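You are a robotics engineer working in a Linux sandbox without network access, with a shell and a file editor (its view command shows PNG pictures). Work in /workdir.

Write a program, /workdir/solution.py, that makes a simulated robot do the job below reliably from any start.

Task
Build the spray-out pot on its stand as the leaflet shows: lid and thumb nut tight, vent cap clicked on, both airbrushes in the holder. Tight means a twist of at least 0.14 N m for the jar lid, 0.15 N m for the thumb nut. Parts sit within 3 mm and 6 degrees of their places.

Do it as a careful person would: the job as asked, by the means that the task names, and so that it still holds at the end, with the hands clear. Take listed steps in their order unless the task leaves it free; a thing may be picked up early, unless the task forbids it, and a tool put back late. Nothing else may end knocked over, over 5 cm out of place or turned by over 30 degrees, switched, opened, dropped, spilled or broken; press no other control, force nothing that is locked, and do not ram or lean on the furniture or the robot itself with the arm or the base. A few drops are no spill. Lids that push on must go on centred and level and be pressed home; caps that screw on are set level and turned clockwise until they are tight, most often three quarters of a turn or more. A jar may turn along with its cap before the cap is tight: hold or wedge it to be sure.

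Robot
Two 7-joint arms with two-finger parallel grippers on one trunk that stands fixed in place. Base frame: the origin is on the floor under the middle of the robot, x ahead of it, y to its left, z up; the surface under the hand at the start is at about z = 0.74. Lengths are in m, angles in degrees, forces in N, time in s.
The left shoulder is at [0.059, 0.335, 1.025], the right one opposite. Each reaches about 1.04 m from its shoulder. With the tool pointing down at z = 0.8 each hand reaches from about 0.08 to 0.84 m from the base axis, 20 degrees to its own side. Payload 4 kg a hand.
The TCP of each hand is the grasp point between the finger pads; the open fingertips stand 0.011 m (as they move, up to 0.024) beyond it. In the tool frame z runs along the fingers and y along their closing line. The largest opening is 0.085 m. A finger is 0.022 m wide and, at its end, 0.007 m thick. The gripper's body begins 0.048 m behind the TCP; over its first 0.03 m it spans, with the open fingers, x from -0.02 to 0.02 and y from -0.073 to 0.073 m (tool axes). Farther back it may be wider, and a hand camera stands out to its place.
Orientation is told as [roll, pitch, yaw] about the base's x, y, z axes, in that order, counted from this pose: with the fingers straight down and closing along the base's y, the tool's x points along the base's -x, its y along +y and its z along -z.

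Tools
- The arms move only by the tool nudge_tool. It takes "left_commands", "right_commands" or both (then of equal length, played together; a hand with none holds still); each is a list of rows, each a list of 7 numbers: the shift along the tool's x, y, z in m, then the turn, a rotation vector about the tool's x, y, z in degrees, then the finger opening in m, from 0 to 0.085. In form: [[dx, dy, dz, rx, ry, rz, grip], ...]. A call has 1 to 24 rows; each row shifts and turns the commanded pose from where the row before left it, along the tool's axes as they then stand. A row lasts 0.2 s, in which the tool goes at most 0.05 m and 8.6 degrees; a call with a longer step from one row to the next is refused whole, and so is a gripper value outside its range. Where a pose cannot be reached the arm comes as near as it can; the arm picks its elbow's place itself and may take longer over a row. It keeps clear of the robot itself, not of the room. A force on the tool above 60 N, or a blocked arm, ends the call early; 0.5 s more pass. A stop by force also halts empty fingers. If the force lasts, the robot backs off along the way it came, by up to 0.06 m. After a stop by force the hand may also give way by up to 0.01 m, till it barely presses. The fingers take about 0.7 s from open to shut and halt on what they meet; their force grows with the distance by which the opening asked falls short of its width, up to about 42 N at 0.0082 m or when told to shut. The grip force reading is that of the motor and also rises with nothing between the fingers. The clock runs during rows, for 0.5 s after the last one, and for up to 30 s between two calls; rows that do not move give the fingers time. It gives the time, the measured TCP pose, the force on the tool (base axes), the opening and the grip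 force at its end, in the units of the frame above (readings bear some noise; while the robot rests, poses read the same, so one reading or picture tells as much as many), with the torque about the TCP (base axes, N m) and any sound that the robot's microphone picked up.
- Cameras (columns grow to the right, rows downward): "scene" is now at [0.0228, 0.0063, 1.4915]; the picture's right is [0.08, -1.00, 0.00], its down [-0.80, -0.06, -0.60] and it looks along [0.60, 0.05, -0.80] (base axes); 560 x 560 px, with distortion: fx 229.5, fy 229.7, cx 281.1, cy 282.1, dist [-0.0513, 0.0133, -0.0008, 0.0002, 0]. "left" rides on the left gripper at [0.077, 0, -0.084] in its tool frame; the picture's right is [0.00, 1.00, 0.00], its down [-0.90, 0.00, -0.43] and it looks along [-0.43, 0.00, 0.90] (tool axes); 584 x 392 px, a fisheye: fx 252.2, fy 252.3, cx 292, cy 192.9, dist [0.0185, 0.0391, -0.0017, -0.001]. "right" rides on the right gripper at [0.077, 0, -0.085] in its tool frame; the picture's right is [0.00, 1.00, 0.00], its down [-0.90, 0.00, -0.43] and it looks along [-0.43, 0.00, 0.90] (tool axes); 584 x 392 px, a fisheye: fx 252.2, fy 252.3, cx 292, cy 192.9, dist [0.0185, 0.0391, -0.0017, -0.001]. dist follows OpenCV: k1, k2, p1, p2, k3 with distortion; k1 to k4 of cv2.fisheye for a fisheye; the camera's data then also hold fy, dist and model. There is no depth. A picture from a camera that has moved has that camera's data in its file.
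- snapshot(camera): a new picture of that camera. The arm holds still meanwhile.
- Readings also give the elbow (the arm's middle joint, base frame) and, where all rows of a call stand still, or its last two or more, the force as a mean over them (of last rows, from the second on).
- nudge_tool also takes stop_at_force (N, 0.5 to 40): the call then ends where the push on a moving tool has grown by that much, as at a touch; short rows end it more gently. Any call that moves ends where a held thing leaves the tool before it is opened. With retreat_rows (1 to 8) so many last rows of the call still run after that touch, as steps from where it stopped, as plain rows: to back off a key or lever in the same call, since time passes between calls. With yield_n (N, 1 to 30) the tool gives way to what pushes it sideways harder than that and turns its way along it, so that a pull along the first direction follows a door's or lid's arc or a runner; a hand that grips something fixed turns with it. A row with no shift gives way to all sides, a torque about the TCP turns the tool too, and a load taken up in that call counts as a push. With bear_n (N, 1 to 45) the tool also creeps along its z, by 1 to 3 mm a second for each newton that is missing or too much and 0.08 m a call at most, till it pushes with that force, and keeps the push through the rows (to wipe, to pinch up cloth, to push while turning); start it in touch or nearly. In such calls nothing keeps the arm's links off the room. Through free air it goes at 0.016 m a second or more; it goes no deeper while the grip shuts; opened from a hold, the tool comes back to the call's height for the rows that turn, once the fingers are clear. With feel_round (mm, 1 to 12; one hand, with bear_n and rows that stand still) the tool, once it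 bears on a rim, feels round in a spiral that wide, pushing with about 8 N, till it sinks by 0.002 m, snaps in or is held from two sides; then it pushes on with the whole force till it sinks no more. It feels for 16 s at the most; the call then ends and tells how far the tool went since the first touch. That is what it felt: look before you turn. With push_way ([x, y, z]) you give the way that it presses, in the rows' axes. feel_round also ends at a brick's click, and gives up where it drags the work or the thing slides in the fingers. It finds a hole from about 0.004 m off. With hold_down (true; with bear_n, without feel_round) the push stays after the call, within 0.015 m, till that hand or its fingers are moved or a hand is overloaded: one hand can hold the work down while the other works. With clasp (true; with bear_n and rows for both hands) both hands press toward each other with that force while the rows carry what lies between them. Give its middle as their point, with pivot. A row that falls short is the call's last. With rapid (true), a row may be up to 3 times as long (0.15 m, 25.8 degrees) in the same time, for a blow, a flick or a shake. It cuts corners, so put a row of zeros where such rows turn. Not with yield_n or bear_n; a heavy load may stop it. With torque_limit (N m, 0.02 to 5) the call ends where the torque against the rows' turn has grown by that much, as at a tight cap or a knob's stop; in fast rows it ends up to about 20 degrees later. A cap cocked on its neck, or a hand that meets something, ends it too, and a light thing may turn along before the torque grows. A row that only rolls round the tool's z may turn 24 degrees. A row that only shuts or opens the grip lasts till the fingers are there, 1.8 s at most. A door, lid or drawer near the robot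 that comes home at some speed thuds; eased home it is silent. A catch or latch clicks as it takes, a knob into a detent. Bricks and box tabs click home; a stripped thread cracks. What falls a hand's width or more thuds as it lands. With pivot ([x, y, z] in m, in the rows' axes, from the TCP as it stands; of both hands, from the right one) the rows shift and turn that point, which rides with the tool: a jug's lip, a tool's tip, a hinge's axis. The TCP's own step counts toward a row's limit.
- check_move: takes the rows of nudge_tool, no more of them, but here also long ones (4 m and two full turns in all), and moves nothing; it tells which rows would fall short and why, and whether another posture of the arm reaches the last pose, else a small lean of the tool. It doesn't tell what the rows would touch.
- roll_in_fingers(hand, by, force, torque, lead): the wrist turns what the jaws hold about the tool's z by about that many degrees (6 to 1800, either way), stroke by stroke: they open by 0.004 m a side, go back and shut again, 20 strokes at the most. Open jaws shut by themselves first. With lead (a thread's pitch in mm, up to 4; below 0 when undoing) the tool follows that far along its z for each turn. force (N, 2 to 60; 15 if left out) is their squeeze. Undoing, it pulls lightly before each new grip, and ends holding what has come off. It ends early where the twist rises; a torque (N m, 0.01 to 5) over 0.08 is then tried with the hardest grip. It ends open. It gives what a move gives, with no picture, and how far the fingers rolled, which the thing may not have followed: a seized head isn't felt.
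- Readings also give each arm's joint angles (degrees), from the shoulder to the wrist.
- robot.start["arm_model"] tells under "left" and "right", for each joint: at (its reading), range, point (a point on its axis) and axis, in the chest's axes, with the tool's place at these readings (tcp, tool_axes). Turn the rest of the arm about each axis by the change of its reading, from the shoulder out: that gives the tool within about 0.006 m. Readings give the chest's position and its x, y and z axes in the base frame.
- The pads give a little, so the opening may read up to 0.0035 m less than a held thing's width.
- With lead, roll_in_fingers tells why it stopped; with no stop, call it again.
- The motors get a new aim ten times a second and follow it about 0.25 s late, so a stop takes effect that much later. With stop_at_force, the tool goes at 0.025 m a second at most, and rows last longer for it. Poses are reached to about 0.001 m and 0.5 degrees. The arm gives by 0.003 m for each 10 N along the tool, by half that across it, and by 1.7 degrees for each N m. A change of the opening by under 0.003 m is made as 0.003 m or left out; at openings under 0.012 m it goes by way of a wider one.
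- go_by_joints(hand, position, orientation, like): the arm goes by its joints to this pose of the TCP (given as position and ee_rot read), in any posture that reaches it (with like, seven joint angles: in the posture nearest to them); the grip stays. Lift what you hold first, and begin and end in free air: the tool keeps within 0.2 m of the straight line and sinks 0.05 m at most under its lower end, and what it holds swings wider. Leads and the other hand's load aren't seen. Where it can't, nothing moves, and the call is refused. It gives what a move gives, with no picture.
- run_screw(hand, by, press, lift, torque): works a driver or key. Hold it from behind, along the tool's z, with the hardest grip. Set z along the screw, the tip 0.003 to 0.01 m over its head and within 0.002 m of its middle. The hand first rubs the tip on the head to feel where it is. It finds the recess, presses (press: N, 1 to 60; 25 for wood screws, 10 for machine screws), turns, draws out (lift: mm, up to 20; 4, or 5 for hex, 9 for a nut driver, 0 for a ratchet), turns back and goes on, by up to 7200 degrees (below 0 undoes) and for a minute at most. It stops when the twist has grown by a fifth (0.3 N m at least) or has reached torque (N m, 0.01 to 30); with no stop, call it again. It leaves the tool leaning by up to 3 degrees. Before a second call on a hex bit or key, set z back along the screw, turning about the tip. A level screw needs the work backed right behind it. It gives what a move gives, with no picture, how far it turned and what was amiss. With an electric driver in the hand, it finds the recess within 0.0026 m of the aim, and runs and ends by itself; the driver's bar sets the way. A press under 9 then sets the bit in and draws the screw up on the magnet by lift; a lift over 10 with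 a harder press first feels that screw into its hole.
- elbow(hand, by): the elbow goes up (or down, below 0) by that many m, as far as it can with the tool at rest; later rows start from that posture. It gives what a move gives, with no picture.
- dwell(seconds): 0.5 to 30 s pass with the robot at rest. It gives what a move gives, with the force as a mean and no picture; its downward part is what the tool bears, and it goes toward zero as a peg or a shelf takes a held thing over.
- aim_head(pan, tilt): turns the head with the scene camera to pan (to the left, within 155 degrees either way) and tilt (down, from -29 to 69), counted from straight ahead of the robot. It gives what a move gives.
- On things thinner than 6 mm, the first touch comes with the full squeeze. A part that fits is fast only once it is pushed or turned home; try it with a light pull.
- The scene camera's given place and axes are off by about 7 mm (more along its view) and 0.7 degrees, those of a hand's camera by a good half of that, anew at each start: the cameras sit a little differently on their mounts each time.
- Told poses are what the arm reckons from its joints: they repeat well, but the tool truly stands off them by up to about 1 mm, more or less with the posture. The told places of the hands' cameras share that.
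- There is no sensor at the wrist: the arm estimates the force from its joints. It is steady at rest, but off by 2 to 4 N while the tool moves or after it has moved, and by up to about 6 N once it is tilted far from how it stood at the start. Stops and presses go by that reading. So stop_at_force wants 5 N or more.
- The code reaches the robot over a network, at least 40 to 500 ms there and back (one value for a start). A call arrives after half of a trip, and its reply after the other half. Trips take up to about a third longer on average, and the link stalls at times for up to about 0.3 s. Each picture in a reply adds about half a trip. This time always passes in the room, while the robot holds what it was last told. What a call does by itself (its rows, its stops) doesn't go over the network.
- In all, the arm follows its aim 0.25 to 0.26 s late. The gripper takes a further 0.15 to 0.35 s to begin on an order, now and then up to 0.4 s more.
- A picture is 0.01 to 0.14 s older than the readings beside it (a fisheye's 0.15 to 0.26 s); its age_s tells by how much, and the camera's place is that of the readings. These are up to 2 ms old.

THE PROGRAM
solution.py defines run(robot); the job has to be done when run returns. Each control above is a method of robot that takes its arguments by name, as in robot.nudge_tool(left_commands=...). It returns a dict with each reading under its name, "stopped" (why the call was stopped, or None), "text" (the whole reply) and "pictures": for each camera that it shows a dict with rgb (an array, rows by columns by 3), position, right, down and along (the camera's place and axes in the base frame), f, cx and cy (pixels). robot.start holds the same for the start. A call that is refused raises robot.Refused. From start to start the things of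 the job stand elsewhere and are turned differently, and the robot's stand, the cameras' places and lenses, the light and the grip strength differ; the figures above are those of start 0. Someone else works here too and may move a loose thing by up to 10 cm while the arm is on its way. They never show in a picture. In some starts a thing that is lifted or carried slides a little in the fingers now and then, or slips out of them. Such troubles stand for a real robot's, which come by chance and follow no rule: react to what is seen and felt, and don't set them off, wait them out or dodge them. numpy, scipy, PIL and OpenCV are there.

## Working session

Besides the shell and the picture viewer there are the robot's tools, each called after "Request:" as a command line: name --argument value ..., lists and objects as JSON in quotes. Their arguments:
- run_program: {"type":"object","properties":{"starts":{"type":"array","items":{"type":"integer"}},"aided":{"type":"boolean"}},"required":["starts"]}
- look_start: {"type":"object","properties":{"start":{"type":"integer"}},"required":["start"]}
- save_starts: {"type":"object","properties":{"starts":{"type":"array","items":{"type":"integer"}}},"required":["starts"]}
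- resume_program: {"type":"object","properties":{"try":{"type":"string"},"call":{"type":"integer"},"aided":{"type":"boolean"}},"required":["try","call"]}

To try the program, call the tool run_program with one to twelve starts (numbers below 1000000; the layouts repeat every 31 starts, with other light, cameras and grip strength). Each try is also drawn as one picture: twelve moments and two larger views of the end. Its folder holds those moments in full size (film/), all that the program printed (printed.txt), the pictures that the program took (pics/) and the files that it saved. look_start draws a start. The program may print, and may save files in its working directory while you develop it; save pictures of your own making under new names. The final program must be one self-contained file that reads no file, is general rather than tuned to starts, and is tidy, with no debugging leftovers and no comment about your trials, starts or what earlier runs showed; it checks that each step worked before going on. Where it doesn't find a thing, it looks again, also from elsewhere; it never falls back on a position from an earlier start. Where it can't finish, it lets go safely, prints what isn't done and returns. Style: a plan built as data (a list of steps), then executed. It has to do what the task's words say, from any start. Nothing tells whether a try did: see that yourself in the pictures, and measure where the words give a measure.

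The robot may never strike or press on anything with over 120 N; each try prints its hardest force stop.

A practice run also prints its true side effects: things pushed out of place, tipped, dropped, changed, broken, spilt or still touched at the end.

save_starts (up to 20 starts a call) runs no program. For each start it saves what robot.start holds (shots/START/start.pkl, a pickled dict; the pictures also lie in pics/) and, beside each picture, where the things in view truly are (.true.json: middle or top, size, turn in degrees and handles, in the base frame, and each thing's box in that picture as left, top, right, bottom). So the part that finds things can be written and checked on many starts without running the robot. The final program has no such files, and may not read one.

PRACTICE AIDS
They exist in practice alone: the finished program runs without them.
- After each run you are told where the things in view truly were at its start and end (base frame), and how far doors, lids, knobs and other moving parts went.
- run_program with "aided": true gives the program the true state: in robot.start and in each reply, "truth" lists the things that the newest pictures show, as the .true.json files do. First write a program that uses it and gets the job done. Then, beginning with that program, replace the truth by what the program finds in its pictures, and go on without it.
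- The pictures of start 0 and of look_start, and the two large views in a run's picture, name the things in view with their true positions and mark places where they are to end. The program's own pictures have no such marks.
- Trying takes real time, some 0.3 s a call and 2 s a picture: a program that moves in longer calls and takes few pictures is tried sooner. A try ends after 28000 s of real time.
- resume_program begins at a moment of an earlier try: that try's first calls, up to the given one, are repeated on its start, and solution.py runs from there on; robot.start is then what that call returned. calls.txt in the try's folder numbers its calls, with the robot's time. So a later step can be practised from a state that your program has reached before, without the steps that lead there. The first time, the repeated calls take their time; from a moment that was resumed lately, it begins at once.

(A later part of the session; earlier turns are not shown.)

```bash
cd /workdir; wc -l src/*.py; cat src/a_geom.py src/b_parts.py
```

```text
  216 src/a_geom.py
  202 src/b_parts.py
  247 src/c_vision.py
  238 src/d_find.py
  217 src/e_arm.py
  337 src/f_work.py
  318 src/g_job.py
 1775 total
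import functools
import itertools
import math
from dataclasses import dataclass, field, replace

import cv2
import numpy as np
from scipy.linalg import block_diag
from scipy.spatial.transform import Rotation

MM = 0.001
X, Y, Z = np.eye(3)
HANDS = ("left", "right")


# ---------------------------------------------------------------- poses

def unit(v):
    v = np.asarray(v, float)
    return v / (np.linalg.norm(v, axis=-1, keepdims=True) + 1e-12)


def norm(v):
    return float(np.linalg.norm(v))


def turn(axis, degrees):
    return cv2.Rodrigues(unit(axis) * math.radians(degrees))[0]


def rotvec(rot):
    """Rotation vector of a matrix, in degrees."""
    return Rotation.from_matrix(rot).as_rotvec(degrees=True)


def angle(a, b):
    return math.degrees(math.atan2(norm(np.cross(a, b)), float(np.dot(a, b))))


def swing(a, b):
    """The least rotation that takes direction a to direction b."""
    axis = np.cross(a, b)
    return turn(axis if norm(axis) > 1e-9 else X, angle(a, b))


def heading(v):
    return math.degrees(math.atan2(v[1], v[0]))


def wrap(degrees, period=360.0):
    return (degrees + period / 2) % period - period / 2


def frame(position=(0, 0, 0), rot=None):
    pose = np.eye(4)
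    pose[:3, 3] = position
    if rot is not None:
        pose[:3, :3] = rot
    return pose


def inverse(pose):
    return frame(-pose[:3, :3].T @ pose[:3, 3], pose[:3, :3].T)


def apply(pose, points):
    return np.asarray(points, float) @ pose[:3, :3].T + pose[:3, 3]


def shifted(pose, by):
    return frame(pose[:3, 3] + by, pose[:3, :3])


def turned(pose, rot, about):
    return frame(about + rot @ (pose[:3, 3] - about), rot @ pose[:3, :3])


def twisted(pose, twist, about):
    return shifted(turned(pose, cv2.Rodrigues(np.array(twist[3:6]))[0], about), twist[:3])


def gap(a, b):
    """Distance (m) and angle (degrees) between two poses."""
    return norm(a[:3, 3] - b[:3, 3]), norm(rotvec(a[:3, :3].T @ b[:3, :3]))


def alike(pose, period):
    """The poses that differ from this one by turns of period degrees about its z; for 0, a dozen."""
    return [pose @ frame(rot=turn(Z, yaw)) for yaw in range(0, 360, period or 30)]


def squared(pose, target, period):
    """The pose, turned about its z by whole periods (for 0, freely) to be most like the target."""
    yaw = heading((inverse(pose) @ target)[:3, 0])
    return pose @ frame(rot=turn(Z, period * round(yaw / period) if period else yaw))


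# ---------------------------------------------------------------- shapes (given in mm)

def along_line(a, b):
    count = int(np.clip(norm(b - a) / (1.7 * MM), 2, 36))
    points = a + np.outer((np.arange(count) + 0.5) / count, b - a)
    return points, np.tile(unit(b - a), (count, 1))


def joined(pairs):
    return tuple(np.concatenate(column) for column in zip(*pairs))


class Box:
    """A block; with hole set, only the rim of a square opening."""
    soft = False

    def __init__(self, centre, size, colour=None, rot=np.eye(3), hole=False):
        centre, half = np.array(centre) * MM, np.array(size) * MM / 2
        signs = np.array(list(itertools.product((-1, 1), repeat=3)))
        self.colour, self.hole = colour, hole
        self.corners = centre + (signs * half) @ rot.T
        self.normals = np.vstack([rot.T, -rot.T])
        self.offsets = self.normals @ centre + np.tile(half, 2)
        sides = [(i, j) for i, j in itertools.combinations(range(8), 2)
                 if (signs[i] != signs[j]).sum() == 1 and not (hole and signs[i, 2] < 0)]
        self.creases = joined(along_line(self.corners[i], self.corners[j]) for i, j in sides)

    def edges(self, eye):
        return self.creases

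    def skin(self):
        return np.vstack([self.corners, self.creases[0][1::4]])


class Rod:
    """A cylinder or cone from a to b (heights on the z axis, or points); with hole set, a rim.
    The edges of a soft one show only where they are part of the outline."""

    def __init__(self, a, b, radius, end_radius=None, colour=None, rims=(0, 1), hole=False, soft=False):
        self.ends = [(Z * e if np.isscalar(e) else np.array(e, float)) * MM for e in (a, b)]
        self.radii = np.array([radius, end_radius or radius]) * MM
        self.colour, self.hole, self.soft = colour, hole, soft
        length = norm(self.ends[1] - self.ends[0])
        self.axis = Z if hole else (self.ends[1] - self.ends[0]) / length
        self.slope = 0.0 if hole else (self.radii[1] - self.radii[0]) / length
        spokes = self.spokes(24)
        self.corners = np.vstack([e + r * spokes for e, r in zip(self.ends, self.radii)])
        mantle = unit(spokes - self.slope * self.axis)
        self.normals = np.vstack([mantle, -self.axis, self.axis])
        self.offsets = np.r_[np.sum(mantle * (self.ends[0] + 0.99 * self.radii[0] * spokes), 1),
                             -self.axis @ self.ends[0], self.axis @ self.ends[1]]
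        circles = [(np.zeros((0, 3)), np.zeros((0, 3)))]
        for k in (0,) if hole else rims:
            spokes = self.spokes(int(np.clip(3.7 * self.radii[k] / MM, 10, 80)))
            circles.append((self.ends[k] + self.radii[k] * spokes, np.cross(self.axis, spokes)))
        self.creases = joined(circles)

    def spokes(self, count):
        phases = np.arange(count) * 2 * math.pi / count
        return np.stack([np.cos(phases), np.sin(phases), 0 * phases], 1) @ swing(Z, self.axis).T

    def skin(self):
        feet, heads = np.split(self.corners, 2)
        rings = np.linspace(feet, heads, 2 + int(norm(self.ends[1] - self.ends[0]) / (12 * MM)))
        return rings[:, ::1 if self.radii.max() > 12 * MM else 3].reshape(-1, 3)

    def edges(self, eye):
        """The rims, and the two lines on which the mantle turns away from the eye."""
        if self.hole:
            return self.creases
        height = (eye - self.ends[0]) @ self.axis
        aside = eye - self.ends[0] - height * self.axis
        cosine = (self.radii[0] + self.slope * height) / (norm(aside) + 1e-9)
        if abs(cosine) > 0.97:
            return self.creases
        across = math.sqrt(1 - cosine ** 2) * np.cross(self.axis, unit(aside))
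        spokes = [cosine * unit(aside) + sign * across for sign in (-1, 1)]
        return joined([self.creases] + [along_line(self.ends[0] + self.radii[0] * s,
                                                   self.ends[1] + self.radii[1] * s) for s in spokes])


def rim(centre, radius):
    return Rod(centre, centre, radius, hole=True)


class Shape:
    """A rigid thing made of convex pieces."""

    def __init__(self, *pieces):
        self.pieces = pieces
        self.solids = [p for p in pieces if not p.hole]
        self.corners = np.vstack([p.corners for p in self.solids])
        self.centre = (self.corners.min(0) + self.corners.max(0)) / 2
        self.radius = np.linalg.norm(self.corners - self.centre, axis=1).max()
        self.normals = np.vstack([p.normals for p in self.solids])
        self.offsets = np.concatenate([p.offsets for p in self.solids])
        self.firsts = np.cumsum([0] + [len(p.offsets) for p in self.solids[:-1]])
        painted = [p for p in self.solids if p.colour]
        self.colour = painted[0].colour if painted else None
        self.painted = Shape(*painted) if 0 < len(painted) < len(self.solids) else self

    def skin(self):
        """Points on the edges of all pieces, a few mm apart, for tests of clearance."""
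        points = [p.skin() for p in self.solids]
        return np.vstack(points)

    def distance(self, points):
        """How far points lie outside (never more than the true distance)."""
        return np.maximum.reduceat(points @ self.normals.T - self.offsets, self.firsts, axis=1).min(1)

    def hides(self, points, eye, shrink=0.15 * MM):
        """Whether the shape stands between each point and the eye."""
        outside = points @ self.normals.T - self.offsets + shrink
        rate = (eye - points) @ self.normals.T
        cut = -outside / np.where(np.abs(rate) < 1e-12, 1e-12, rate)
        enter = np.maximum.reduceat(np.where(rate < 0, cut, 0.0), self.firsts, axis=1)
        leave = np.minimum.reduceat(np.where(rate < 0, 1.0, cut), self.firsts, axis=1)
        return (np.maximum(enter, 0.0) < np.minimum(leave, 1.0)).any(1)


# ---------------------------------------------------------------- the kit
# A part's origin is the middle of its foot and z is up as it is fitted. An airbrush's origin is
# where its stem meets its body, with x along the handle. The board's origin is on its top, under
# the stand; x runs towards the leaflet.

TABLE_HEIGHT = 0.74
BOARD_THICKNESS = 6 * MM
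BOARD_LOW, BOARD_HIGH = np.array([-95, -310]) * MM, np.array([185, 310]) * MM
AREA_LOW, AREA_HIGH = np.array([-270, -470]) * MM, np.array([290, 470]) * MM
PLATE = np.array([89, 219, 12]) * MM
POST_STORE = np.array([145, -250, 0]) * MM
BRUSH_RESTS = [frame(np.array([-2.5, y, 33.8]) * MM, turn(Y, -6.5)) for y in (-175, -245)]
LEAFLET_LEAN = turn(Y, -62)
PORT, PORT_AXIS = np.array([-28.4, 0, 31.6]), turn(Y, -32) @ Z
CUP, CUP_AXIS = np.array([-27.8, 0, 0]), turn(Y, -9) @ Z

BLOCKS = Shape(Box((0, -210, 7.8), (30, 100, 15.6)), rim((0, -175, 15.6), 5.2), rim((0, -245, 15.6), 5.2),
               Box((145, -250, 7.8), (27.2, 27.2, 15.6)))
BOARD = Shape(Box((45, 0, -3), (279.4, 619.4, 6), "wood"), *BLOCKS.pieces)
STAND = Shape(Box((0, 0, 5.8), (89, 219, 11.6), "slate"), Rod((0, 62, 12), (0, 62, 27), 32.1),
              rim((0, 62, 27), 28.2), Box((0, -58, 24.8), (23.3, 23.3, 25.6)),
              Box((0, -58, 37.6), (14.4, 14.4, 0), hole=True))
LEAFLET = Shape(Box(LEAFLET_LEAN @ (149, 0, -1), (298, 420, 2), "paper", LEAFLET_LEAN),
                Box((105, 0, 12), (170, 420, 24)), Box((115, 0, 35), (140, 420, 70)), Box((125, 0, 70), (80, 420, 140)))
CLUTTER = Shape(Box((100, 720, 40), (900, 500, 100)), Box((100, -725, 40), (900, 500, 100)),
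                Box((400, 720, 140), (400, 560, 300)))
JAR = Shape(Rod(0, 54, 27.3, colour="glass", rims=(0,)), Rod(54, 68.6, 25, colour="glass", rims=(1,)),
            rim(68.6, 21.9), rim(5.8, 24.5))
GUARD = Shape(Rod(0, 22, 15, colour="blue"), Rod(22, 26.2, 20, colour="blue"),
              Rod(26.2, 28.2, 24.4, colour="blue"), Rod(28.2, 38.2, 7.8, colour="blue"), rim(38.2, 4.8))
LID_PORT = Shape(Rod(PORT - 10 * PORT_AXIS, PORT, 6, rims=(1,)), Rod(PORT - PORT_AXIS, PORT, 2.6, rims=(1,)))
LID = Shape(Rod(0, 26.3, 28.6, colour="black", soft=True), Rod(26.3, 31.8, 14.1, rims=(1,)), rim(31.8, 11.7),
            *LID_PORT.pieces)
FILTER = Shape(Rod(0.4, 15.4, 10.9, colour="white"))
CAP = Shape(Rod(0, 19.6, 17.5, colour="red"))
POST = Shape(Box((0, 0, 42.4), (13.7, 13.7, 84.8)), Box((0, 0, 90.5), (9.7, 9.7, 11.4)), Rod(96.2, 107.4, 2.8))
BAR = Shape(Box((0, 0, 6), (22, 66, 12), "blue"), Box((0, 0, 12), (10.4, 10.4, 0), hole=True),
            *[Rod((0, y, 0), (0, y, 15.8), 11.3, colour="blue") for y in (-40, 40)],
            *[rim((0, y, 15.8), 4.8) for y in (-40, 40)])
NUT = Shape(Rod(0, 14, 12.2, colour="brass", soft=True))
BRUSH_FITTINGS = Shape(Rod(-33, -16, 3.8, rims=(0,)), Rod(-16, -11, 5.8, rims=(0,)), Rod(-11, -4, 5.8, 4, rims=()),
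                       Rod(4, 15, 1.5, rims=()), Rod(15, 18.2, 4.2),
                       Rod(CUP + 4 * CUP_AXIS, CUP + 15 * CUP_AXIS, 3.1, 9.7, rims=()),
                       Rod(CUP + 15 * CUP_AXIS, CUP + 28.5 * CUP_AXIS, 9.7, 11.8, rims=(1,)))
BRUSH = Shape(Rod(-65.8 * X, -35.8 * X, 1.9, 5.7, rims=(0,)), Rod(-35.8 * X, 16 * X, 5.7, rims=()),
              Rod(16 * X, 75 * X, 6.1, 4.1, "red", rims=(0,)), Rod(75 * X, 78 * X, 4.1, 2.7, "red", rims=(1,)),
              *BRUSH_FITTINGS.pieces)

# Small features that tell how an otherwise round shape is turned: the feature, the axis, the angles to try.
TELLTALES = {LID: (LID_PORT, Z, range(0, 360, 4)), BRUSH: (BRUSH_FITTINGS, X, range(-40, 41, 2)),
             NUT: (Shape(Rod(-0.1, 0, 2.7, rims=(0,))), Z, [0]), CAP: (Shape(Rod(-0.1, 0, 14.3, rims=(0,))), Z, [0])}


@dataclass(eq=False)
class Thing:
    """Something in the room, and where it is believed to be."""
    name: str
    shape: Shape
    pose: np.ndarray = None

    @property
    def centre(self):
        return apply(self.pose, self.shape.centre)

    @property
    def corners(self):
        return apply(self.pose, self.shape.corners)

    @property
    def skin(self):
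        return apply(self.pose, self.shape.skin)

    def at(self, pose):
        return Thing(self.name, self.shape, pose)

    def distance(self, points):
        return self.shape.distance(apply(inverse(self.pose), points))


@dataclass
class Grip:
    """A way to pinch a part across the z axis of a frame in it. The fingers reach down to floor (mm)
    in that frame; the hand may stand at each of the azimuths and lean by each of the pitches."""
    width: float
    floor: float
    azimuths: tuple = tuple(range(0, 360, 15))
    pitches: tuple = (0, 12, -12, 24, -24, 36, 50, 65, 80, 95)
    cost: float = 0.0
    base: np.ndarray = field(default_factory=frame)


@dataclass(eq=False)
class Part(Thing):
    """A part of the kit. It looks the same after a turn by period degrees about its z (0: round), and
    counts as seen from this agreement on. It is fitted with one of its grips; the rough grips only do
    for moving it about. It lies in one of its rests, best first, or stands in one of its stores."""
    seen_from: float = 0.5
    period: int = 0
    grips: list = ()
    rough_grips: list = ()
    rests: list = ()
    stores: list = ()
    support: Thing = None
    doubtful: bool = True


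JAR_SIDE_GRIP = Grip(55, 20, range(0, 360, 5), (80,))


def tipped(axis, *degrees):
    return [turn(axis, d) for d in degrees]


def all_round(width, heights, azimuths=range(0, 180, 30), depths=(3, 9), askew=(0,)):
    """Grips from above, from the sides and from below that reach some mm past points on the z axis."""
    return [Grip(width, -depth, (0, 180), (0,), 3 - depth / 6 + abs(height - heights[0]) / 8 + abs(roll) / 6,
                 frame(height * MM * Z, turn(Z, azimuth) @ turn(Y, pitch) @ turn(X, roll)))
            for height, azimuth, depth, roll in itertools.product(heights, azimuths, depths, askew)
            for pitch in range(0, 360, 15)]


def make_airbrush(name):
    ends, leans = (0, 180), (0, 10, -10, 20, -20)

    def from_the_side(rolls, pitches):
        return [Grip(11, floor, ends, pitches, 1 + (x - 22) / 12 + (floor + 5) / 2, frame(x * MM * X, turn(X, side * roll)))
                for x, side, roll, floor in itertools.product((22, 32, 42), (-1, 1), rolls, (-5, -3.5))]

    grips = [Grip(12, -9, ends, leans, 0, frame(4 * MM * X))]
    grips += [Grip(12, -9, ends, leans, 1.5, frame(19 * MM * X, turn(X, roll))) for roll in (-12, 12)]
    grips += from_the_side(range(70, 101, 5), (0, 12, -12, 24))
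    rough_grips = from_the_side((40, 55, 85, 115, 130), (0, 20, -20, 40, -40))
    return Part(name, BRUSH, None, 0.42, 360, grips, rough_grips, tipped(X, 80, -80), BRUSH_RESTS)


def make_parts():
    past_the_port = (0, 20, 40, 140, 160, 180, 200, 220, 320, 340)
    by_an_eye = [Grip(16, -7, (90, 270), (0, 15, -15, 30, -30), 3, frame(np.array([0, y, 7.9]) * MM, turn(Y, side)))
                 for y in (-40, 40) for side in (-90, 90)]
    parts = [
        Part("post", POST, None, 0.33, 90, [Grip(13.9, 52, (0, 90, 180, 270)), *all_round(13.9, [62], (0, 90), (3, 5.5))],
             all_round(13.9, (42, 20), (0, 90), (3, 5.5), (0, -12, 12)), tipped(Y, 90), [frame(POST_STORE)]),
        Part("lid", LID, None, 0.3, 360, [Grip(57.2, 12, past_the_port)],
             all_round(57.2, (13, 5, 21), range(0, 180, 20)), tipped(Y, 0, 90, 180)),
        Part("holder bar", BAR, None, 0.5, 180, [Grip(22, 2, (90, 270)), *by_an_eye],
             all_round(22, (6, 3, 9), [90], (3, 5), (0, -12, 12, -24, 24)), tipped(Y, 0, 90, 180)),
        Part("splash guard", GUARD, None, 0.48, 0, [Grip(16, 29.7), Grip(30, 5, cost=4)],
             all_round(30, (8, 2)) + all_round(49, [27]), tipped(Y, 0, 71, 149, 180)),
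        Part("vent cap", CAP, None, 0.5, 0, [Grip(35, 9.5)], all_round(35, (10, 4, 16)), tipped(Y, 0, 90)),
        make_airbrush("first airbrush"),
        make_airbrush("second airbrush"),
        Part("thumb nut", NUT, None, 0.36, 0, [Grip(24.6, 3)], all_round(24.6, (7, 2, 12)), tipped(Y, 0, 90)),
        Part("filter", FILTER, None, 0.45, 0, [Grip(22, 7.5)], all_round(22, (8, 3, 13)), tipped(Y, 0, 90)),
        Part("jar", JAR, None, 0.2, 0, [Grip(55, 33)], all_round(55, (34, 20, 44), depths=[10]), tipped(Y, 0, 90, 180)),
    ]
    return {part.name: part for part in parts}


# ---------------------------------------------------------------- the hand, in its tool frame

DOWN = np.diag([-1.0, 1.0, -1.0])
FULL_OPENING = 0.085
CAMERA = frame((0.077, 0, -0.085), turn(Y, -25.5) @ turn(Z, 90))


def fingertip(opening):
    """How far the fingertips stand beyond the TCP."""
    return (math.sqrt(57.15 ** 2 - (opening / MM / 2 - 6) ** 2) - 33) * MM


def span(x, y, z):
    """A block from its extents along each axis."""
    return Box(np.mean([x, y, z], axis=1), np.ptp([x, y, z], axis=1))


@functools.lru_cache(maxsize=None)
def jaws_shape(opening_mm):
    half, tip = opening_mm / 2, fingertip(opening_mm * MM) / MM
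    pieces = []
    for side in (-1, 1):
        knuckle, hinge = np.array([0, side * (half + 16), tip - 46]), np.array([0, side * 34, -72])
        pieces += [span((-11, 11), (side * half, side * (half + 7)), (tip - 38, tip)),
                   span((-8, 8), (side * (half + 7), side * (half + 13)), (tip - 38, tip - 8)),
                   span((-14, 14), (side * (half + 1), side * (half + 32)), (tip - 55, tip - 38)),
                   Box((knuckle + hinge) / 2, (39, 28, norm(knuckle - hinge)), rot=swing(Z, knuckle - hinge)),
                   span((-19.5, 19.5), (0, side * (62 + 0.27 * half)), (-98, -55))]
    return Shape(*pieces, span((-16, 16), (-28, 28), (-98, -48)))


@functools.lru_cache(maxsize=None)
def hand_shape(opening_mm):
    return Shape(*jaws_shape(opening_mm).pieces, Rod(-150, -96, 39), Rod(-350, -150, 47),
                 span((-56, -30), (-18, 18), (-122, -83)), span((30, 80), (-47, 47), (-165, -133)),
                 Box((83, 0, -97.5), (26, 26, 25), rot=turn(Y, -25.5)), span((30, 75), (-6, 6), (-128, -100)))


def pad_marks(opening):
    """The pale flanks of the two pads, which the hand's camera always sees."""
    tip = fingertip(opening) / MM
    return Shape(*[Box((10.95, side * (opening / MM / 2 + 4.0), tip - 20.9), (0.1, 4.9, 34.2)) for side in (-1, 1)])
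```

```bash
cd /workdir; cat src/e_arm.py
```

```text
# ---------------------------------------------------------------- the arms

UPPER_ARM, FOREARM, WRIST = 0.4208, 0.3143, 0.3095
ROWS_PER_CALL = 24
LEFT_THE_TOOL = "left the tool"
HOME_JOINTS = [-22, 20, 0, 90, 0, 70, 130]


class Trouble(Exception):
    """Something did not go as it should."""


def between(start, goal, share):
    """The pose that lies this share of the straight way from start to goal."""
    rot = Rotation.from_rotvec(share * rotvec(goal[:3, :3] @ start[:3, :3].T), degrees=True).as_matrix()
    return frame(start[:3, 3] + share * (goal[:3, 3] - start[:3, 3]), rot @ start[:3, :3])


def backed(tool, distance):
    return shifted(tool, -distance * tool[:3, 2])


def clearance(movers, obstacles):
    """The least distance of some things from others; beyond 3 cm it is not told."""
    least = 0.03
    for mover in movers:
        points = mover.skin
        for obstacle in obstacles:
            skin = obstacle.skin
            near = np.all((points > skin.min(0) - 0.03) & (points < skin.max(0) + 0.03), axis=1)
            if near.any():
                close = np.all((skin > points[near].min(0) - 0.03) & (skin < points[near].max(0) + 0.03), axis=1)
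                least = min([least, obstacle.distance(points[near]).min(), *mover.distance(skin[close])])
    return least


class Arm:
    """One arm. Its aim is where the tool is believed to be under the pose last commanded."""

    def __init__(self, robot, name):
        self.robot, self.name, self.side = robot, name, 1 if name == "left" else -1
        chest = frame(robot.start["chest position"], np.array(robot.start["chest axes"]).T)
        self.shoulder = apply(chest, (0.059, 0.335 * self.side, 0))
        self.home = frame((0.45, 0.5 * self.side, 1.03), turn(Z, 70 * self.side) @ DOWN)
        self.mount, self.gain, self.shunned = np.eye(4), np.ones(3), []
        self.load, self.hold, self.width, self.heard = None, None, 0.0, ""
        self.note(robot.start)
        self.aim, self.asked = self.pose, min(self.opening, FULL_OPENING)

    def note(self, reply):
        """Take in the readings of a reply. Tells why the call was stopped, if it was."""
        attitude = Rotation.from_euler("xyz", reply[self.name + "_ee_rot"], degrees=True).as_matrix() @ DOWN
        self.pose = frame(reply[self.name + "_position"], attitude)
        self.opening, self.text = reply[self.name + "_opening"], reply["text"]
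        joints = reply[self.name + "_joint angles"]
        self.tangled = abs(joints[0]) > 135 or abs(joints[2]) > 85 or abs(joints[4]) > 130 or joints[5] < 0
        self.heard += str(reply.get("heard", ""))
        return reply["stopped"]

    def believe(self, aim):
        self.aim = aim
        if self.load:
            self.load.pose = aim @ self.hold

    def body(self, pose=None, opening=None):
        """The hand, and what it holds, as they stand or would stand at a pose."""
        pose = self.aim if pose is None else pose
        hand = Thing("hand", hand_shape(round((self.opening if opening is None else opening) / MM)), pose)
        return [hand, self.load.at(pose @ self.hold)] if self.load else [hand]

    def links(self, pose):
        """The upper arm and the forearm as vectors, with the elbow up."""
        wrist = apply(pose, -WRIST * Z) - self.shoulder
        reach, out = norm(wrist), unit(wrist)
        along = (UPPER_ARM ** 2 - FOREARM ** 2 + reach ** 2) / (2 * reach)
        upper_arm = along * out + math.sqrt(max(UPPER_ARM ** 2 - along ** 2, 0)) * unit(Z - out * out[2])
        return upper_arm, wrist - upper_arm

    def posture(self, pose):
        """The wrist's distance from the shoulder, its bend (below 0: backwards) and its roll from its stop."""
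        upper_arm, forearm = self.links(pose)
        backwards = angle(np.cross(forearm, pose[:3, 2]), np.cross(Z, upper_arm + forearm)) > 125
        bend = angle(forearm, pose[:3, 2]) * (-1) ** backwards
        return norm(upper_arm + forearm), bend, heading(-forearm @ pose[:3, :3]) % 360

    def strain(self, pose):
        """How awkward a pose is for the arm; infinite where it cannot be reached."""
        (reach, bend, roll), wrist = self.posture(pose), apply(pose, -WRIST * Z)
        across = -self.side * wrist[1]
        if not (0.3 < reach < 0.719 and 18 < bend < 110 and 4 < roll < 356 and across < 0.24):
            return math.inf
        elbow_out = self.links(pose)[0] @ unit((wrist - self.shoulder) * (1, 1, 0))
        excesses = [(reach - 0.69) / 0.03, (bend - 95) / 15, (38 - bend) / 10, (abs(roll - 180) - 125) / 50,
                    (across - 0.16) / 0.05, (0.08 - elbow_out) / 0.05]
        excesses += [6 - norm(wrist - apply(failed, -WRIST * Z)) / 0.02 for failed in self.shunned]
        return sum(max(excess, 0) for excess in excesses)

    def drawn_in(self, pose):
        """The pose, moved towards the shoulder if it is beyond reach."""
        inward = unit((self.shoulder - apply(pose, -WRIST * Z)) * (1, 1, 0))
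        return shifted(pose, 1.1 * max(self.posture(pose)[0] - 0.72, 0) * inward)

    def way(self, start, goal, step=0.045, degrees=8.4):
        """Poses on the straight way to a goal, with the wrist rolling so that it keeps off its stop."""
        leaned = frame(goal[:3, 3], swing(start[:3, 2], goal[:3, 2]) @ start[:3, :3])
        distance, lean = gap(start, leaned)
        rolls = [self.posture(between(start, leaned, share))[2] for share in np.linspace(0, 1, 7)]
        roll = np.unwrap(rolls, period=360)[-1] - self.posture(goal)[2]
        if gap(start, goal)[1] < 5:
            roll = wrap(roll)
        count = max(1, math.ceil(distance / step), math.ceil(math.hypot(lean, roll) / degrees))
        return [between(start, leaned, k / count) @ frame(rot=turn(Z, roll * k / count)) for k in range(1, count + 1)]

    def play(self, poses, **options):
        """Go through poses, one a row. Tells why the move was stopped, if it was."""
        for first in range(0, len(poses), ROWS_PER_CALL):
            chunk = poses[first:first + ROWS_PER_CALL]
            steps = [inverse(a) @ b for a, b in zip([self.aim] + chunk, chunk)]
            rows = [np.r_[step[:3, 3], rotvec(step[:3, :3]), self.asked].round(6).tolist() for step in steps]
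            stopped = self.note(self.robot.nudge_tool(**{self.name + "_commands": rows}, **options))
            short = "out of reach" in self.text or gap(self.pose, chunk[-1])[0] > 0.012
            self.believe(self.pose if stopped or short or "bear_n" in options else between(chunk[-1], self.pose, 0.2))
            if self.load and (self.opening < 0.5 * self.width or LEFT_THE_TOOL in (stopped or "")):
                part, self.load = self.load, None
                part.doubtful = True
                raise Trouble(f"the {part.name} has slipped out of the fingers")
            if stopped or (short and "bear_n" not in options):
                return stopped or "it fell short"
        return None

    def go(self, *goals, step=0.045):
        """Move through free air. Empty fingers that come off a thing are no reason to stop."""
        stops = [self.aim, *goals]
        stopped = self.play([pose for a, b in zip(stops, goals) for pose in self.way(a, b, step)])
        if stopped and LEFT_THE_TOOL in stopped:
            self.go(*goals, step=step)
        elif stopped:
            self.shunned.append(goals[-1])
            raise Trouble(f"the {self.name} arm was stopped: {stopped}")

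    def touch(self, goal, force, step=0.005):
        """Move slowly towards a goal. Tells whether the tool met something on the way."""
        return self.play(self.way(self.aim, goal, step), stop_at_force=force) is not None

    def press(self, force, **options):
        """Bear straight down, and ease off again."""
        down = (-Z @ self.aim[:3, :3]).round(4).tolist()
        self.play([self.aim] * 8, bear_n=force, push_way=down, **options)
        self.play([self.aim] * 8, bear_n=4, push_way=down)

    def jaws(self, opening):
        self.asked = float(np.clip(opening, 0, FULL_OPENING))
        self.play([self.aim])

    def grip(self, part, width):
        self.jaws(0)
        if abs(self.opening - width) > 0.004:
            part.doubtful = part.support is None
            raise Trouble(f"the fingers did not close on the {part.name}")
        self.load, self.hold, self.width, self.heard = part, inverse(self.aim) @ part.pose, width, ""

    def roll(self, by, torque, pitch):
        """Turn what is between the fingers. Tells how far they rolled, and whether the twist rose to the torque."""
        lead = {"lead": pitch} if pitch else {}
        reply = self.robot.roll_in_fingers(hand=self.name, by=by, force=40, torque=round(torque, 3), **lead)
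        stopped = self.note(reply) or ""
        self.believe(self.pose)
        self.asked = min(self.opening, FULL_OPENING)
        return math.copysign(reply.get("fingers rolled", 0), by), "torque asked" in stopped

    def rest(self, seconds=0.5):
        self.note(self.robot.dwell(seconds=seconds))

    def unfold(self):
        """Go home by the joints, into the posture that all other moves start from."""
        attitude = Rotation.from_matrix(self.home[:3, :3] @ DOWN).as_euler("xyz", degrees=True)
        stopped = self.note(self.robot.go_by_joints(hand=self.name, position=self.home[:3, 3].tolist(),
                                                    orientation=attitude.tolist(), like=HOME_JOINTS))
        self.believe(self.pose)
        if stopped:
            raise Trouble(f"the {self.name} arm was stopped: {stopped}")


# ---------------------------------------------------------------- grasps and viewpoints

@dataclass
class Grasp:
    """Where the tool is in the frame of the part that it holds."""
    tool: np.ndarray
    width: float
    cost: float


def grasps(grips):
    for grip in grips:
        tip = fingertip(grip.width * MM)
        for azimuth, pitch in itertools.product(grip.azimuths, grip.pitches):
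            side, rot = 1 if pitch >= 0 else -1, turn(Y, pitch) @ DOWN
            lowest_corner = np.array([side * (11 - 20 * min(abs(pitch), 90) / 90), 0, grip.floor]) * MM
            tool = frame(lowest_corner - rot @ (-side * 11 * MM, 0, tip), rot)
            yield Grasp(grip.base @ frame(rot=turn(Z, azimuth)) @ tool, grip.width * MM, grip.cost + abs(pitch) / 12)


@functools.lru_cache(maxsize=None)
def viewpoints():
    """Tool poses, as upright as may be, from which the camera has the origin well in view."""
    poses = []
    for distance, elevation, azimuth, yaw in itertools.product((0.17, 0.21, 0.26), (25, 40, 55, 75),
                                                               range(0, 360, 30), range(0, 360, 45)):
        eye, rot = turn(Z, azimuth) @ turn(Y, -elevation) @ X * distance, turn(Z, yaw) @ DOWN
        gaze = rot @ turn(Y, -15) @ Z
        rot = turn(np.cross(eye, gaze), max(angle(gaze, -eye) - 14, 0)) @ rot
        if rot[2, 2] < -0.6:
            poses.append(frame(eye - rot @ CAMERA[:3, 3], rot))
    return poses
```

```bash
cd /workdir; cat src/f_work.py
```

```text
# ---------------------------------------------------------------- moving, looking, picking up

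SURVEY = [((0.08, 0.05), 0, -15, 0.22), ((0.15, 0.22), 20, 0, 0.25), ((-0.03, 0.26), 60, 22, 0.27),
          ((-0.06, 0.07), 115, 15, 0.25), ((-0.02, 0.14), 180, 5, 0.25)]
TRAVEL_MARGIN = 0.015


@dataclass
class Move:
    """How a part gets from where it is to a target."""
    cost: float
    arm: Arm
    grasp: Grasp
    opening: float
    target: np.ndarray


def standoff(part, grasp):
    """How far the hand has to back away for its fingers to be well clear of the part."""
    return fingertip(0.012) - apply(inverse(grasp), part.shape.corners)[:, 2].min() + 0.018


class Worker:
    """The robot at the bench."""

    def __init__(self, robot):
        self.robot, self.bench = robot, Bench()
        self.arms, self.used_places = [Arm(robot, name) for name in HANDS], []

    def other(self, arm):
        return self.arms[arm is self.arms[0]]

    def carrier(self, part):
        return next((arm for arm in self.arms if arm.load is part), None)

    def room(self, arm, pose, opening=None, without=()):
        """Clearance of a hand and its load from all else but the ground."""
        return clearance(arm.body(pose, opening), self.bench.obstacles(arm.load, *without) + self.other(arm).body())

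    def route(self, arm, start, goal):
        """The lowest way between two poses that is clear: the share of the wanted room that it has, and its corners."""
        def room(pose):
            reach, bend, _ = arm.posture(pose)
            return min(self.room(arm, pose), self.bench.height(arm.body(pose))) if reach < 0.727 and bend > 8 else 0

        ends, best = (start, goal), (0.0, [])
        far = norm((goal - start)[:2, 3]) > 0.04 or gap(*ends)[1] > 25
        for level in (0, 0.045, 0.07, 0.095, 0.12, 0.145, 0.17, 0.2, 0.24)[far:]:
            lifts = [level + TABLE_HEIGHT - min(thing.skin[:, 2].min() for thing in arm.body(end)) for end in ends]
            up, over = (arm.drawn_in(shifted(end, Z * lift)) if lift > 0.004 else end for end, lift in zip(ends, lifts))
            legs = [(start, up, room(start)), (up, over, 1 if far else min(map(room, ends))), (over, goal, room(goal))]
            share = min(room(pose) / np.clip(0.85 * need, MM, TRAVEL_MARGIN)
                        for a, b, need in legs if a is not b for pose in arm.way(a, b, 0.02, 12))
            if share > best[0]:
                best = min(share, 1), [b for a, b, _ in legs if a is not b]
            if share >= 1:
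                break
        return best

    def steer(self, arm, goal):
        """Take the hand to a pose, by way of its home if need be."""
        share, corners = self.route(arm, arm.aim, goal)
        if share < 0.6:
            (out, there), (back, onward) = self.route(arm, arm.aim, arm.home), self.route(arm, arm.home, goal)
            if min(out, back) > share:
                share, corners = min(out, back), there + onward
        if share < 0.3:
            raise Trouble(f"the {arm.name} hand has no clear way")
        arm.go(*corners, step=0.035 if arm.load else 0.047)

    def untangle(self, arm):
        """Bring an arm that has got into an odd posture back into its usual one. Tells whether it had to."""
        tangled = arm.tangled
        if tangled:
            self.steer(arm, arm.home)
            arm.unfold()
        return tangled

    def travel(self, arm, goal):
        self.untangle(arm)
        self.steer(arm, goal)
        if self.untangle(arm):
            self.steer(arm, goal)

    def park(self, arm):
        if gap(arm.aim, arm.home)[0] > 0.01:
            self.travel(arm, arm.home)

    def look(self, arm, register=True):
        arm.rest()
        picture = self.robot.snapshot(camera=arm.name)["pictures"][arm.name]
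        view = View(picture, arm, arm.opening, self.other(arm).body()[:1])
        if register:
            self.bench.balance(view)
            self.bench.register(view)
            arm.believe(view.tool)
        return view

    def look_at(self, thing, arms, earlier=(), elevation=45, distance=0.17):
        """Take a picture of a thing with one of these arms, from another side than the earlier views."""
        options, centre = [], thing.centre
        for arm, pose in itertools.product(arms, viewpoints()):
            eye, pose = apply(pose, CAMERA[:3, 3]), shifted(pose, centre)
            apart = arm.side * (apply(pose, -WRIST * Z) - apply(self.other(arm).aim, -WRIST * Z))[1]
            cost = arm.strain(pose) if apart > 0.2 else math.inf
            if cost < math.inf:
                cost += abs(90 - angle(eye, Z) - elevation) / 20 + abs(norm(eye) - distance) / 0.06
                cost += angle(pose[:3, 2], -Z) / 40 + norm((pose - arm.aim)[:3, 3]) / 0.3
                cost += abs(arm.posture(pose)[2] - arm.posture(arm.aim)[2]) / 150
                cost += sum(max(65 - angle(eye, view.pose[:3, 3] - centre), 0) / 15 for view in earlier)
                options.append((cost, arm, pose))
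        best, points = (math.inf, None, None), thing.skin[::3]
        for cost, arm, pose in sorted(options, key=lambda option: option[0]):
            if cost >= best[0]:
                break
            eye, hand = apply(pose, CAMERA[:3, 3]), self.other(arm).body()[:1]
            cost += 6 * (1 - in_sight(points, eye, self.bench.things(thing) + hand).mean())
            if (cost < best[0] and self.room(arm, pose) > 0.025 and self.bench.height(arm.body(pose)) > 0.045):
                best = cost, arm, pose
        if best[1] is None:
            raise Trouble(f"there is no view of the {thing.name}")
        self.travel(*best[1:])
        return self.look(best[1])

    def both_views(self, arm, part):
        """A picture from a hand that is over a part, and one from the side with the other hand."""
        views, other = [self.look(arm)], self.other(arm)
        ahead = apply(inverse(other.aim @ CAMERA), part.centre)
        if other.load or (norm(ahead) < 0.23 and angle(ahead, Z) < 32):
            return views + [self.look(other)]
        return views + [self.look_at(part, [other], views, elevation=30)]

    def tour(self, register):
        """Pictures of the whole board from many sides, with each hand."""
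        views = []
        for arm in self.arms:
            self.park(self.other(arm))
            for (x, y), yaw, pitch, distance in SURVEY:
                target = apply(self.bench.board.pose, (x, y * arm.side, 0))
                for lean in range(0, 60, 2):
                    rot = turn(np.cross(target - arm.shoulder, Z), lean) @ turn(Z, yaw * arm.side) @ turn(Y, pitch) @ DOWN
                    pose = frame(target - rot @ apply(CAMERA, distance * Z), rot)
                    while pose[2, 3] < TABLE_HEIGHT + 0.145 or self.room(arm, pose) < 0.02:
                        pose = shifted(pose, 0.005 * Z)
                    if arm.posture(pose)[0] < 0.715:
                        break
                if arm.strain(pose) < math.inf:
                    self.travel(arm, pose)
                    views.append(self.look(arm, register))
        return views

    def survey(self):
        """Find the board, calibrate the hands' cameras on it and find the parts."""
        bench, views = self.bench, []
        for arm in self.arms:
            arm.unfold()
        for x, y in ((0.5, 0.2), (0.4, 0.4), (0.6, 0.15)):
            for arm in self.arms:
                arm.go(frame((x, y * arm.side, TABLE_HEIGHT + 0.28), turn(Z, 20 * arm.side) @ DOWN))
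                views.append(self.look(arm, register=False))
            if bench.find_board(views):
                break
        else:
            raise Trouble("the board with the stand is not to be seen")
        for view in views:
            bench.balance(view)
        bench.find_leaflet(views)
        bench.parts["post"].pose = bench.board.pose @ frame(POST_STORE)
        views += self.tour(register=False)
        if not bench.calibrate(views):
            raise Trouble("the pictures of the stand do not agree")
        bench.find_leaflet(views)
        for part in bench.parts.values():
            bench.find(part, views)

    def search(self, part):
        """Find a part again: on what is under its last place, or near there, or anywhere on the bench."""
        bench, part.support = self.bench, None
        if part.pose is not None:
            while min(clearance([part], bench.obstacles(part)), bench.height([part])) > 2 * MM:
                part.pose = shifted(part.pose, -2 * MM * Z)
            views = []
            for elevation, distance in ((70, 0.26), (50, 0.21), (50, 0.21), (40, 0.21)):
                views.append(self.look_at(part, self.arms, views, elevation, distance))
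            if bench.find(part, views):
                return
            bench.track(part, views, leeway(3, 4), leeway(10, 30))
            if agreement(part, views, bench.things(part)) > part.seen_from:
                part.doubtful = False
                return
        part.pose = None
        views = self.tour(register=True)
        for loose in bench.parts.values():
            if loose.support is None and (loose.doubtful or not bench.shows(loose, views)):
                bench.find(loose, views)
        if part.doubtful:
            raise Trouble(f"the {part.name} is not to be seen")

    def locate(self, part):
        """Clear up any doubt about where a part is, putting it down first if it is held."""
        if part.doubtful and self.carrier(part):
            self.set_aside(part)
        if part.doubtful:
            self.search(part)

    def choose(self, part, grips, targets, lean=100):
        """The best way to take a part to one of the targets, the hand leaning there by no more than lean."""
        bench, carrier = self.bench, self.carrier(part)
        options = [(0, carrier, Grasp(inverse(carrier.hold), carrier.width, 0))] if carrier else []
        for arm, grasp in itertools.product(self.arms * (not carrier), list(grasps(grips))):
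            take = part.pose @ grasp.tool
            if take[2, 2] < -0.3:
                cost = grasp.cost + max(arm.strain(take), arm.strain(backed(take, 0.05))) + angle(take[:3, 2], -Z) / 40
                options.append((cost + max(-arm.side * (take[1, 3] + targets[0][1, 3]), -0.1) / 0.2, arm, grasp))
        best, obstacles = Move(math.inf, None, None, 0, None), bench.obstacles(part)

        def crowding(arm, poses, opening):
            hands = [arm.body(pose, opening)[0] for pose in poses]
            room = clearance(hands, obstacles) if bench.height(hands[:1]) > 0.4 * MM else 0
            return 4 * float(ramp(room, 0.012, 0)) ** 2 if room > 1.2 * MM else math.inf

        for cost, arm, grasp in sorted(options, key=lambda option: option[0]):
            if cost >= best.cost:
                break
            gives = [target @ grasp.tool for target in targets]
            strains = [max(arm.strain(give), arm.strain(shifted(give, 0.04 * Z))) + angle(give[:3, 2], -Z) / 60
                       if angle(give[:3, 2], -Z) <= lean else math.inf for give in gives]
            if cost + min(strains) >= best.cost:
                continue
            take, extra, opening = part.pose @ grasp.tool, 0, 0
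            if not carrier:
                if clearance(arm.body(take, grasp.width + 0.003)[:1], [part]) < -0.3 * MM:
                    continue
                approach = [backed(take, back) for back in (0, 0.025, 0.05)]
                extra, opening = min((crowding(arm, approach, grasp.width + spare) + (0.022 - spare) / 0.012,
                                      grasp.width + spare) for spare in (0.022, 0.012))
            roll = arm.posture(take)[2]
            cost += extra + abs(roll - arm.posture(arm.aim)[2]) / 300
            costs = [cost + strain + abs(arm.posture(give)[2] - roll) / 200 for strain, give in zip(strains, gives)]
            for k in np.argsort(costs):
                if costs[k] >= best.cost:
                    break
                total = costs[k] + 0.5 * crowding(arm, [gives[k], backed(gives[k], 0.03)], grasp.width + 0.012)
                if total < best.cost:
                    best = Move(total, arm, grasp, opening, targets[k])
        return best if best.arm else None

    def pick(self, part, move):
        """Look at the part from just over it, close on it and lift it."""
        arm, bench, grasp = move.arm, self.bench, move.grasp
        self.park(self.other(arm))
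        if arm.load is part:
            return
        arm.jaws(move.opening)
        self.travel(arm, backed(part.pose @ grasp.tool, standoff(part, grasp.tool)))
        view, before = self.look(arm), part.pose
        bench.follow(part, [view], leeway((4, 4, 0.2), (0.3, 0.3, 4)), COARSE + FINE)
        if not bench.shows(part, [view]) or gap(before, part.pose)[0] > 0.005:
            part.pose, part.doubtful = before, True
            raise Trouble(f"the {part.name} is no longer where it was")
        take = part.pose @ grasp.tool
        arm.go(backed(take, standoff(part, grasp.tool) - 0.012))
        if arm.touch(take, 9) and gap(arm.aim, take)[0] > 0.003:
            part.doubtful = True
            raise Trouble(f"the fingers met something on their way to the {part.name}")
        arm.grip(part, grasp.width)
        arm.hold = inverse(grasp.tool)
        lift = 0.02
        while lift < 0.06 and clearance(arm.body(shifted(arm.aim, lift * Z))[1:], bench.obstacles(part)) < 0.006:
            lift += 0.008
        arm.go(shifted(arm.aim, lift * Z), step=0.008)

    def release(self, arm):
        part, arm.load = arm.load, None
        arm.jaws(arm.opening + 0.012)
        arm.go(arm.drawn_in(backed(arm.aim, standoff(part, inverse(arm.hold)))), step=0.012)

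    def free_places(self, part, avoid):
        """Roomy places on the board that are handy, not far from a part and not tried yet."""
        bench = self.bench
        places = apply(bench.board.pose, grid(BOARD_LOW + 0.035, BOARD_HIGH - 0.035, 0.02).reshape(-1, 3))
        skin = np.vstack([thing.skin for thing in bench.obstacles(part) + list(avoid)])
        room = np.linalg.norm((places[:, None] - skin)[..., :2], axis=2).min(1) - part.shape.radius
        room[bench.stand.distance(places + 0.005 * Z) < 0] = 0
        strain = [min(arm.strain(frame(p + 0.08 * Z, turn(Z, 180) @ DOWN)) for arm in self.arms) for p in places]
        cost = 6 * ramp(room, 0.06, 0) + strain + np.linalg.norm(places - part.centre, axis=1) / 0.2
        chosen = list(self.used_places)
        for _ in range(3):
            chosen.append(places[np.argmin(cost + sum(3 * (np.linalg.norm(places - p, axis=1) < 0.1) for p in chosen))])
        return chosen[-3:]

    def set_aside(self, part, avoid=()):
        """Put a part on a free place of the board, upright if that can be done, to take it anew from there."""
        bench, places = self.bench, self.free_places(part, avoid) if len(self.used_places) < 10 else []
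        choices = [[bench.board.pose @ store for store in part.stores]]
        for rest, place in itertools.product(part.rests, places):
            spins = range(0, 360, 360 if abs(rest[2, 2]) > 0.99 or part.shape is BRUSH else part.period % 360 or 60)
            attitudes = [turn(Z, yaw) @ rest @ turn(Z, spin) for yaw in range(0, 360, 30) for spin in spins]
            choices.append([bench.lowered(part.shape, rot, place) for rot in attitudes if abs(rot[0, 2]) < 0.55])
        for targets in choices:
            targets = [t for t in targets if clearance([part.at(t)], bench.things(part, bench.board)) > 0.005]
            move = self.choose(part, part.grips + part.rough_grips, targets) if targets else None
            if move:
                break
        else:
            raise Trouble(f"the {part.name} cannot be taken to a better place")
        self.pick(part, move)
        arm, give = move.arm, move.target @ move.grasp.tool
        self.travel(arm, shifted(give, 0.035 * Z))
        arm.touch(shifted(give, -0.006 * Z), 6, 0.003)
        part.doubtful = True
        self.used_places.append(part.centre)
        self.release(arm)

    def back_off(self, arm):
        """Feel a hand's way out into the clear, along its fingers or upwards."""
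        back = -arm.aim[:3, 2]
        for way in (Z, unit(Z + back), back) if arm.load else (back, unit(Z + back), Z):
            goal = arm.aim
            while min(self.room(arm, goal), self.bench.height(arm.body(goal))) < 0.012 and gap(goal, arm.aim)[0] < 0.055:
                goal = shifted(goal, 0.01 * way)
            if goal is arm.aim or not arm.touch(goal, 15):
                return

    def recover(self):
        """Bring both hands into the clear. They keep hold of loose parts only."""
        for arm in sorted(self.arms, key=lambda a: -a.aim[2, 3]):
            arm.rest()
            arm.believe(arm.pose)
            if arm.load and arm.load.support:
                self.release(arm)
            if not arm.load and arm.asked == 0:
                arm.jaws(arm.opening + 0.012)
            if self.bench.board.pose is not None:
                self.back_off(arm)
```

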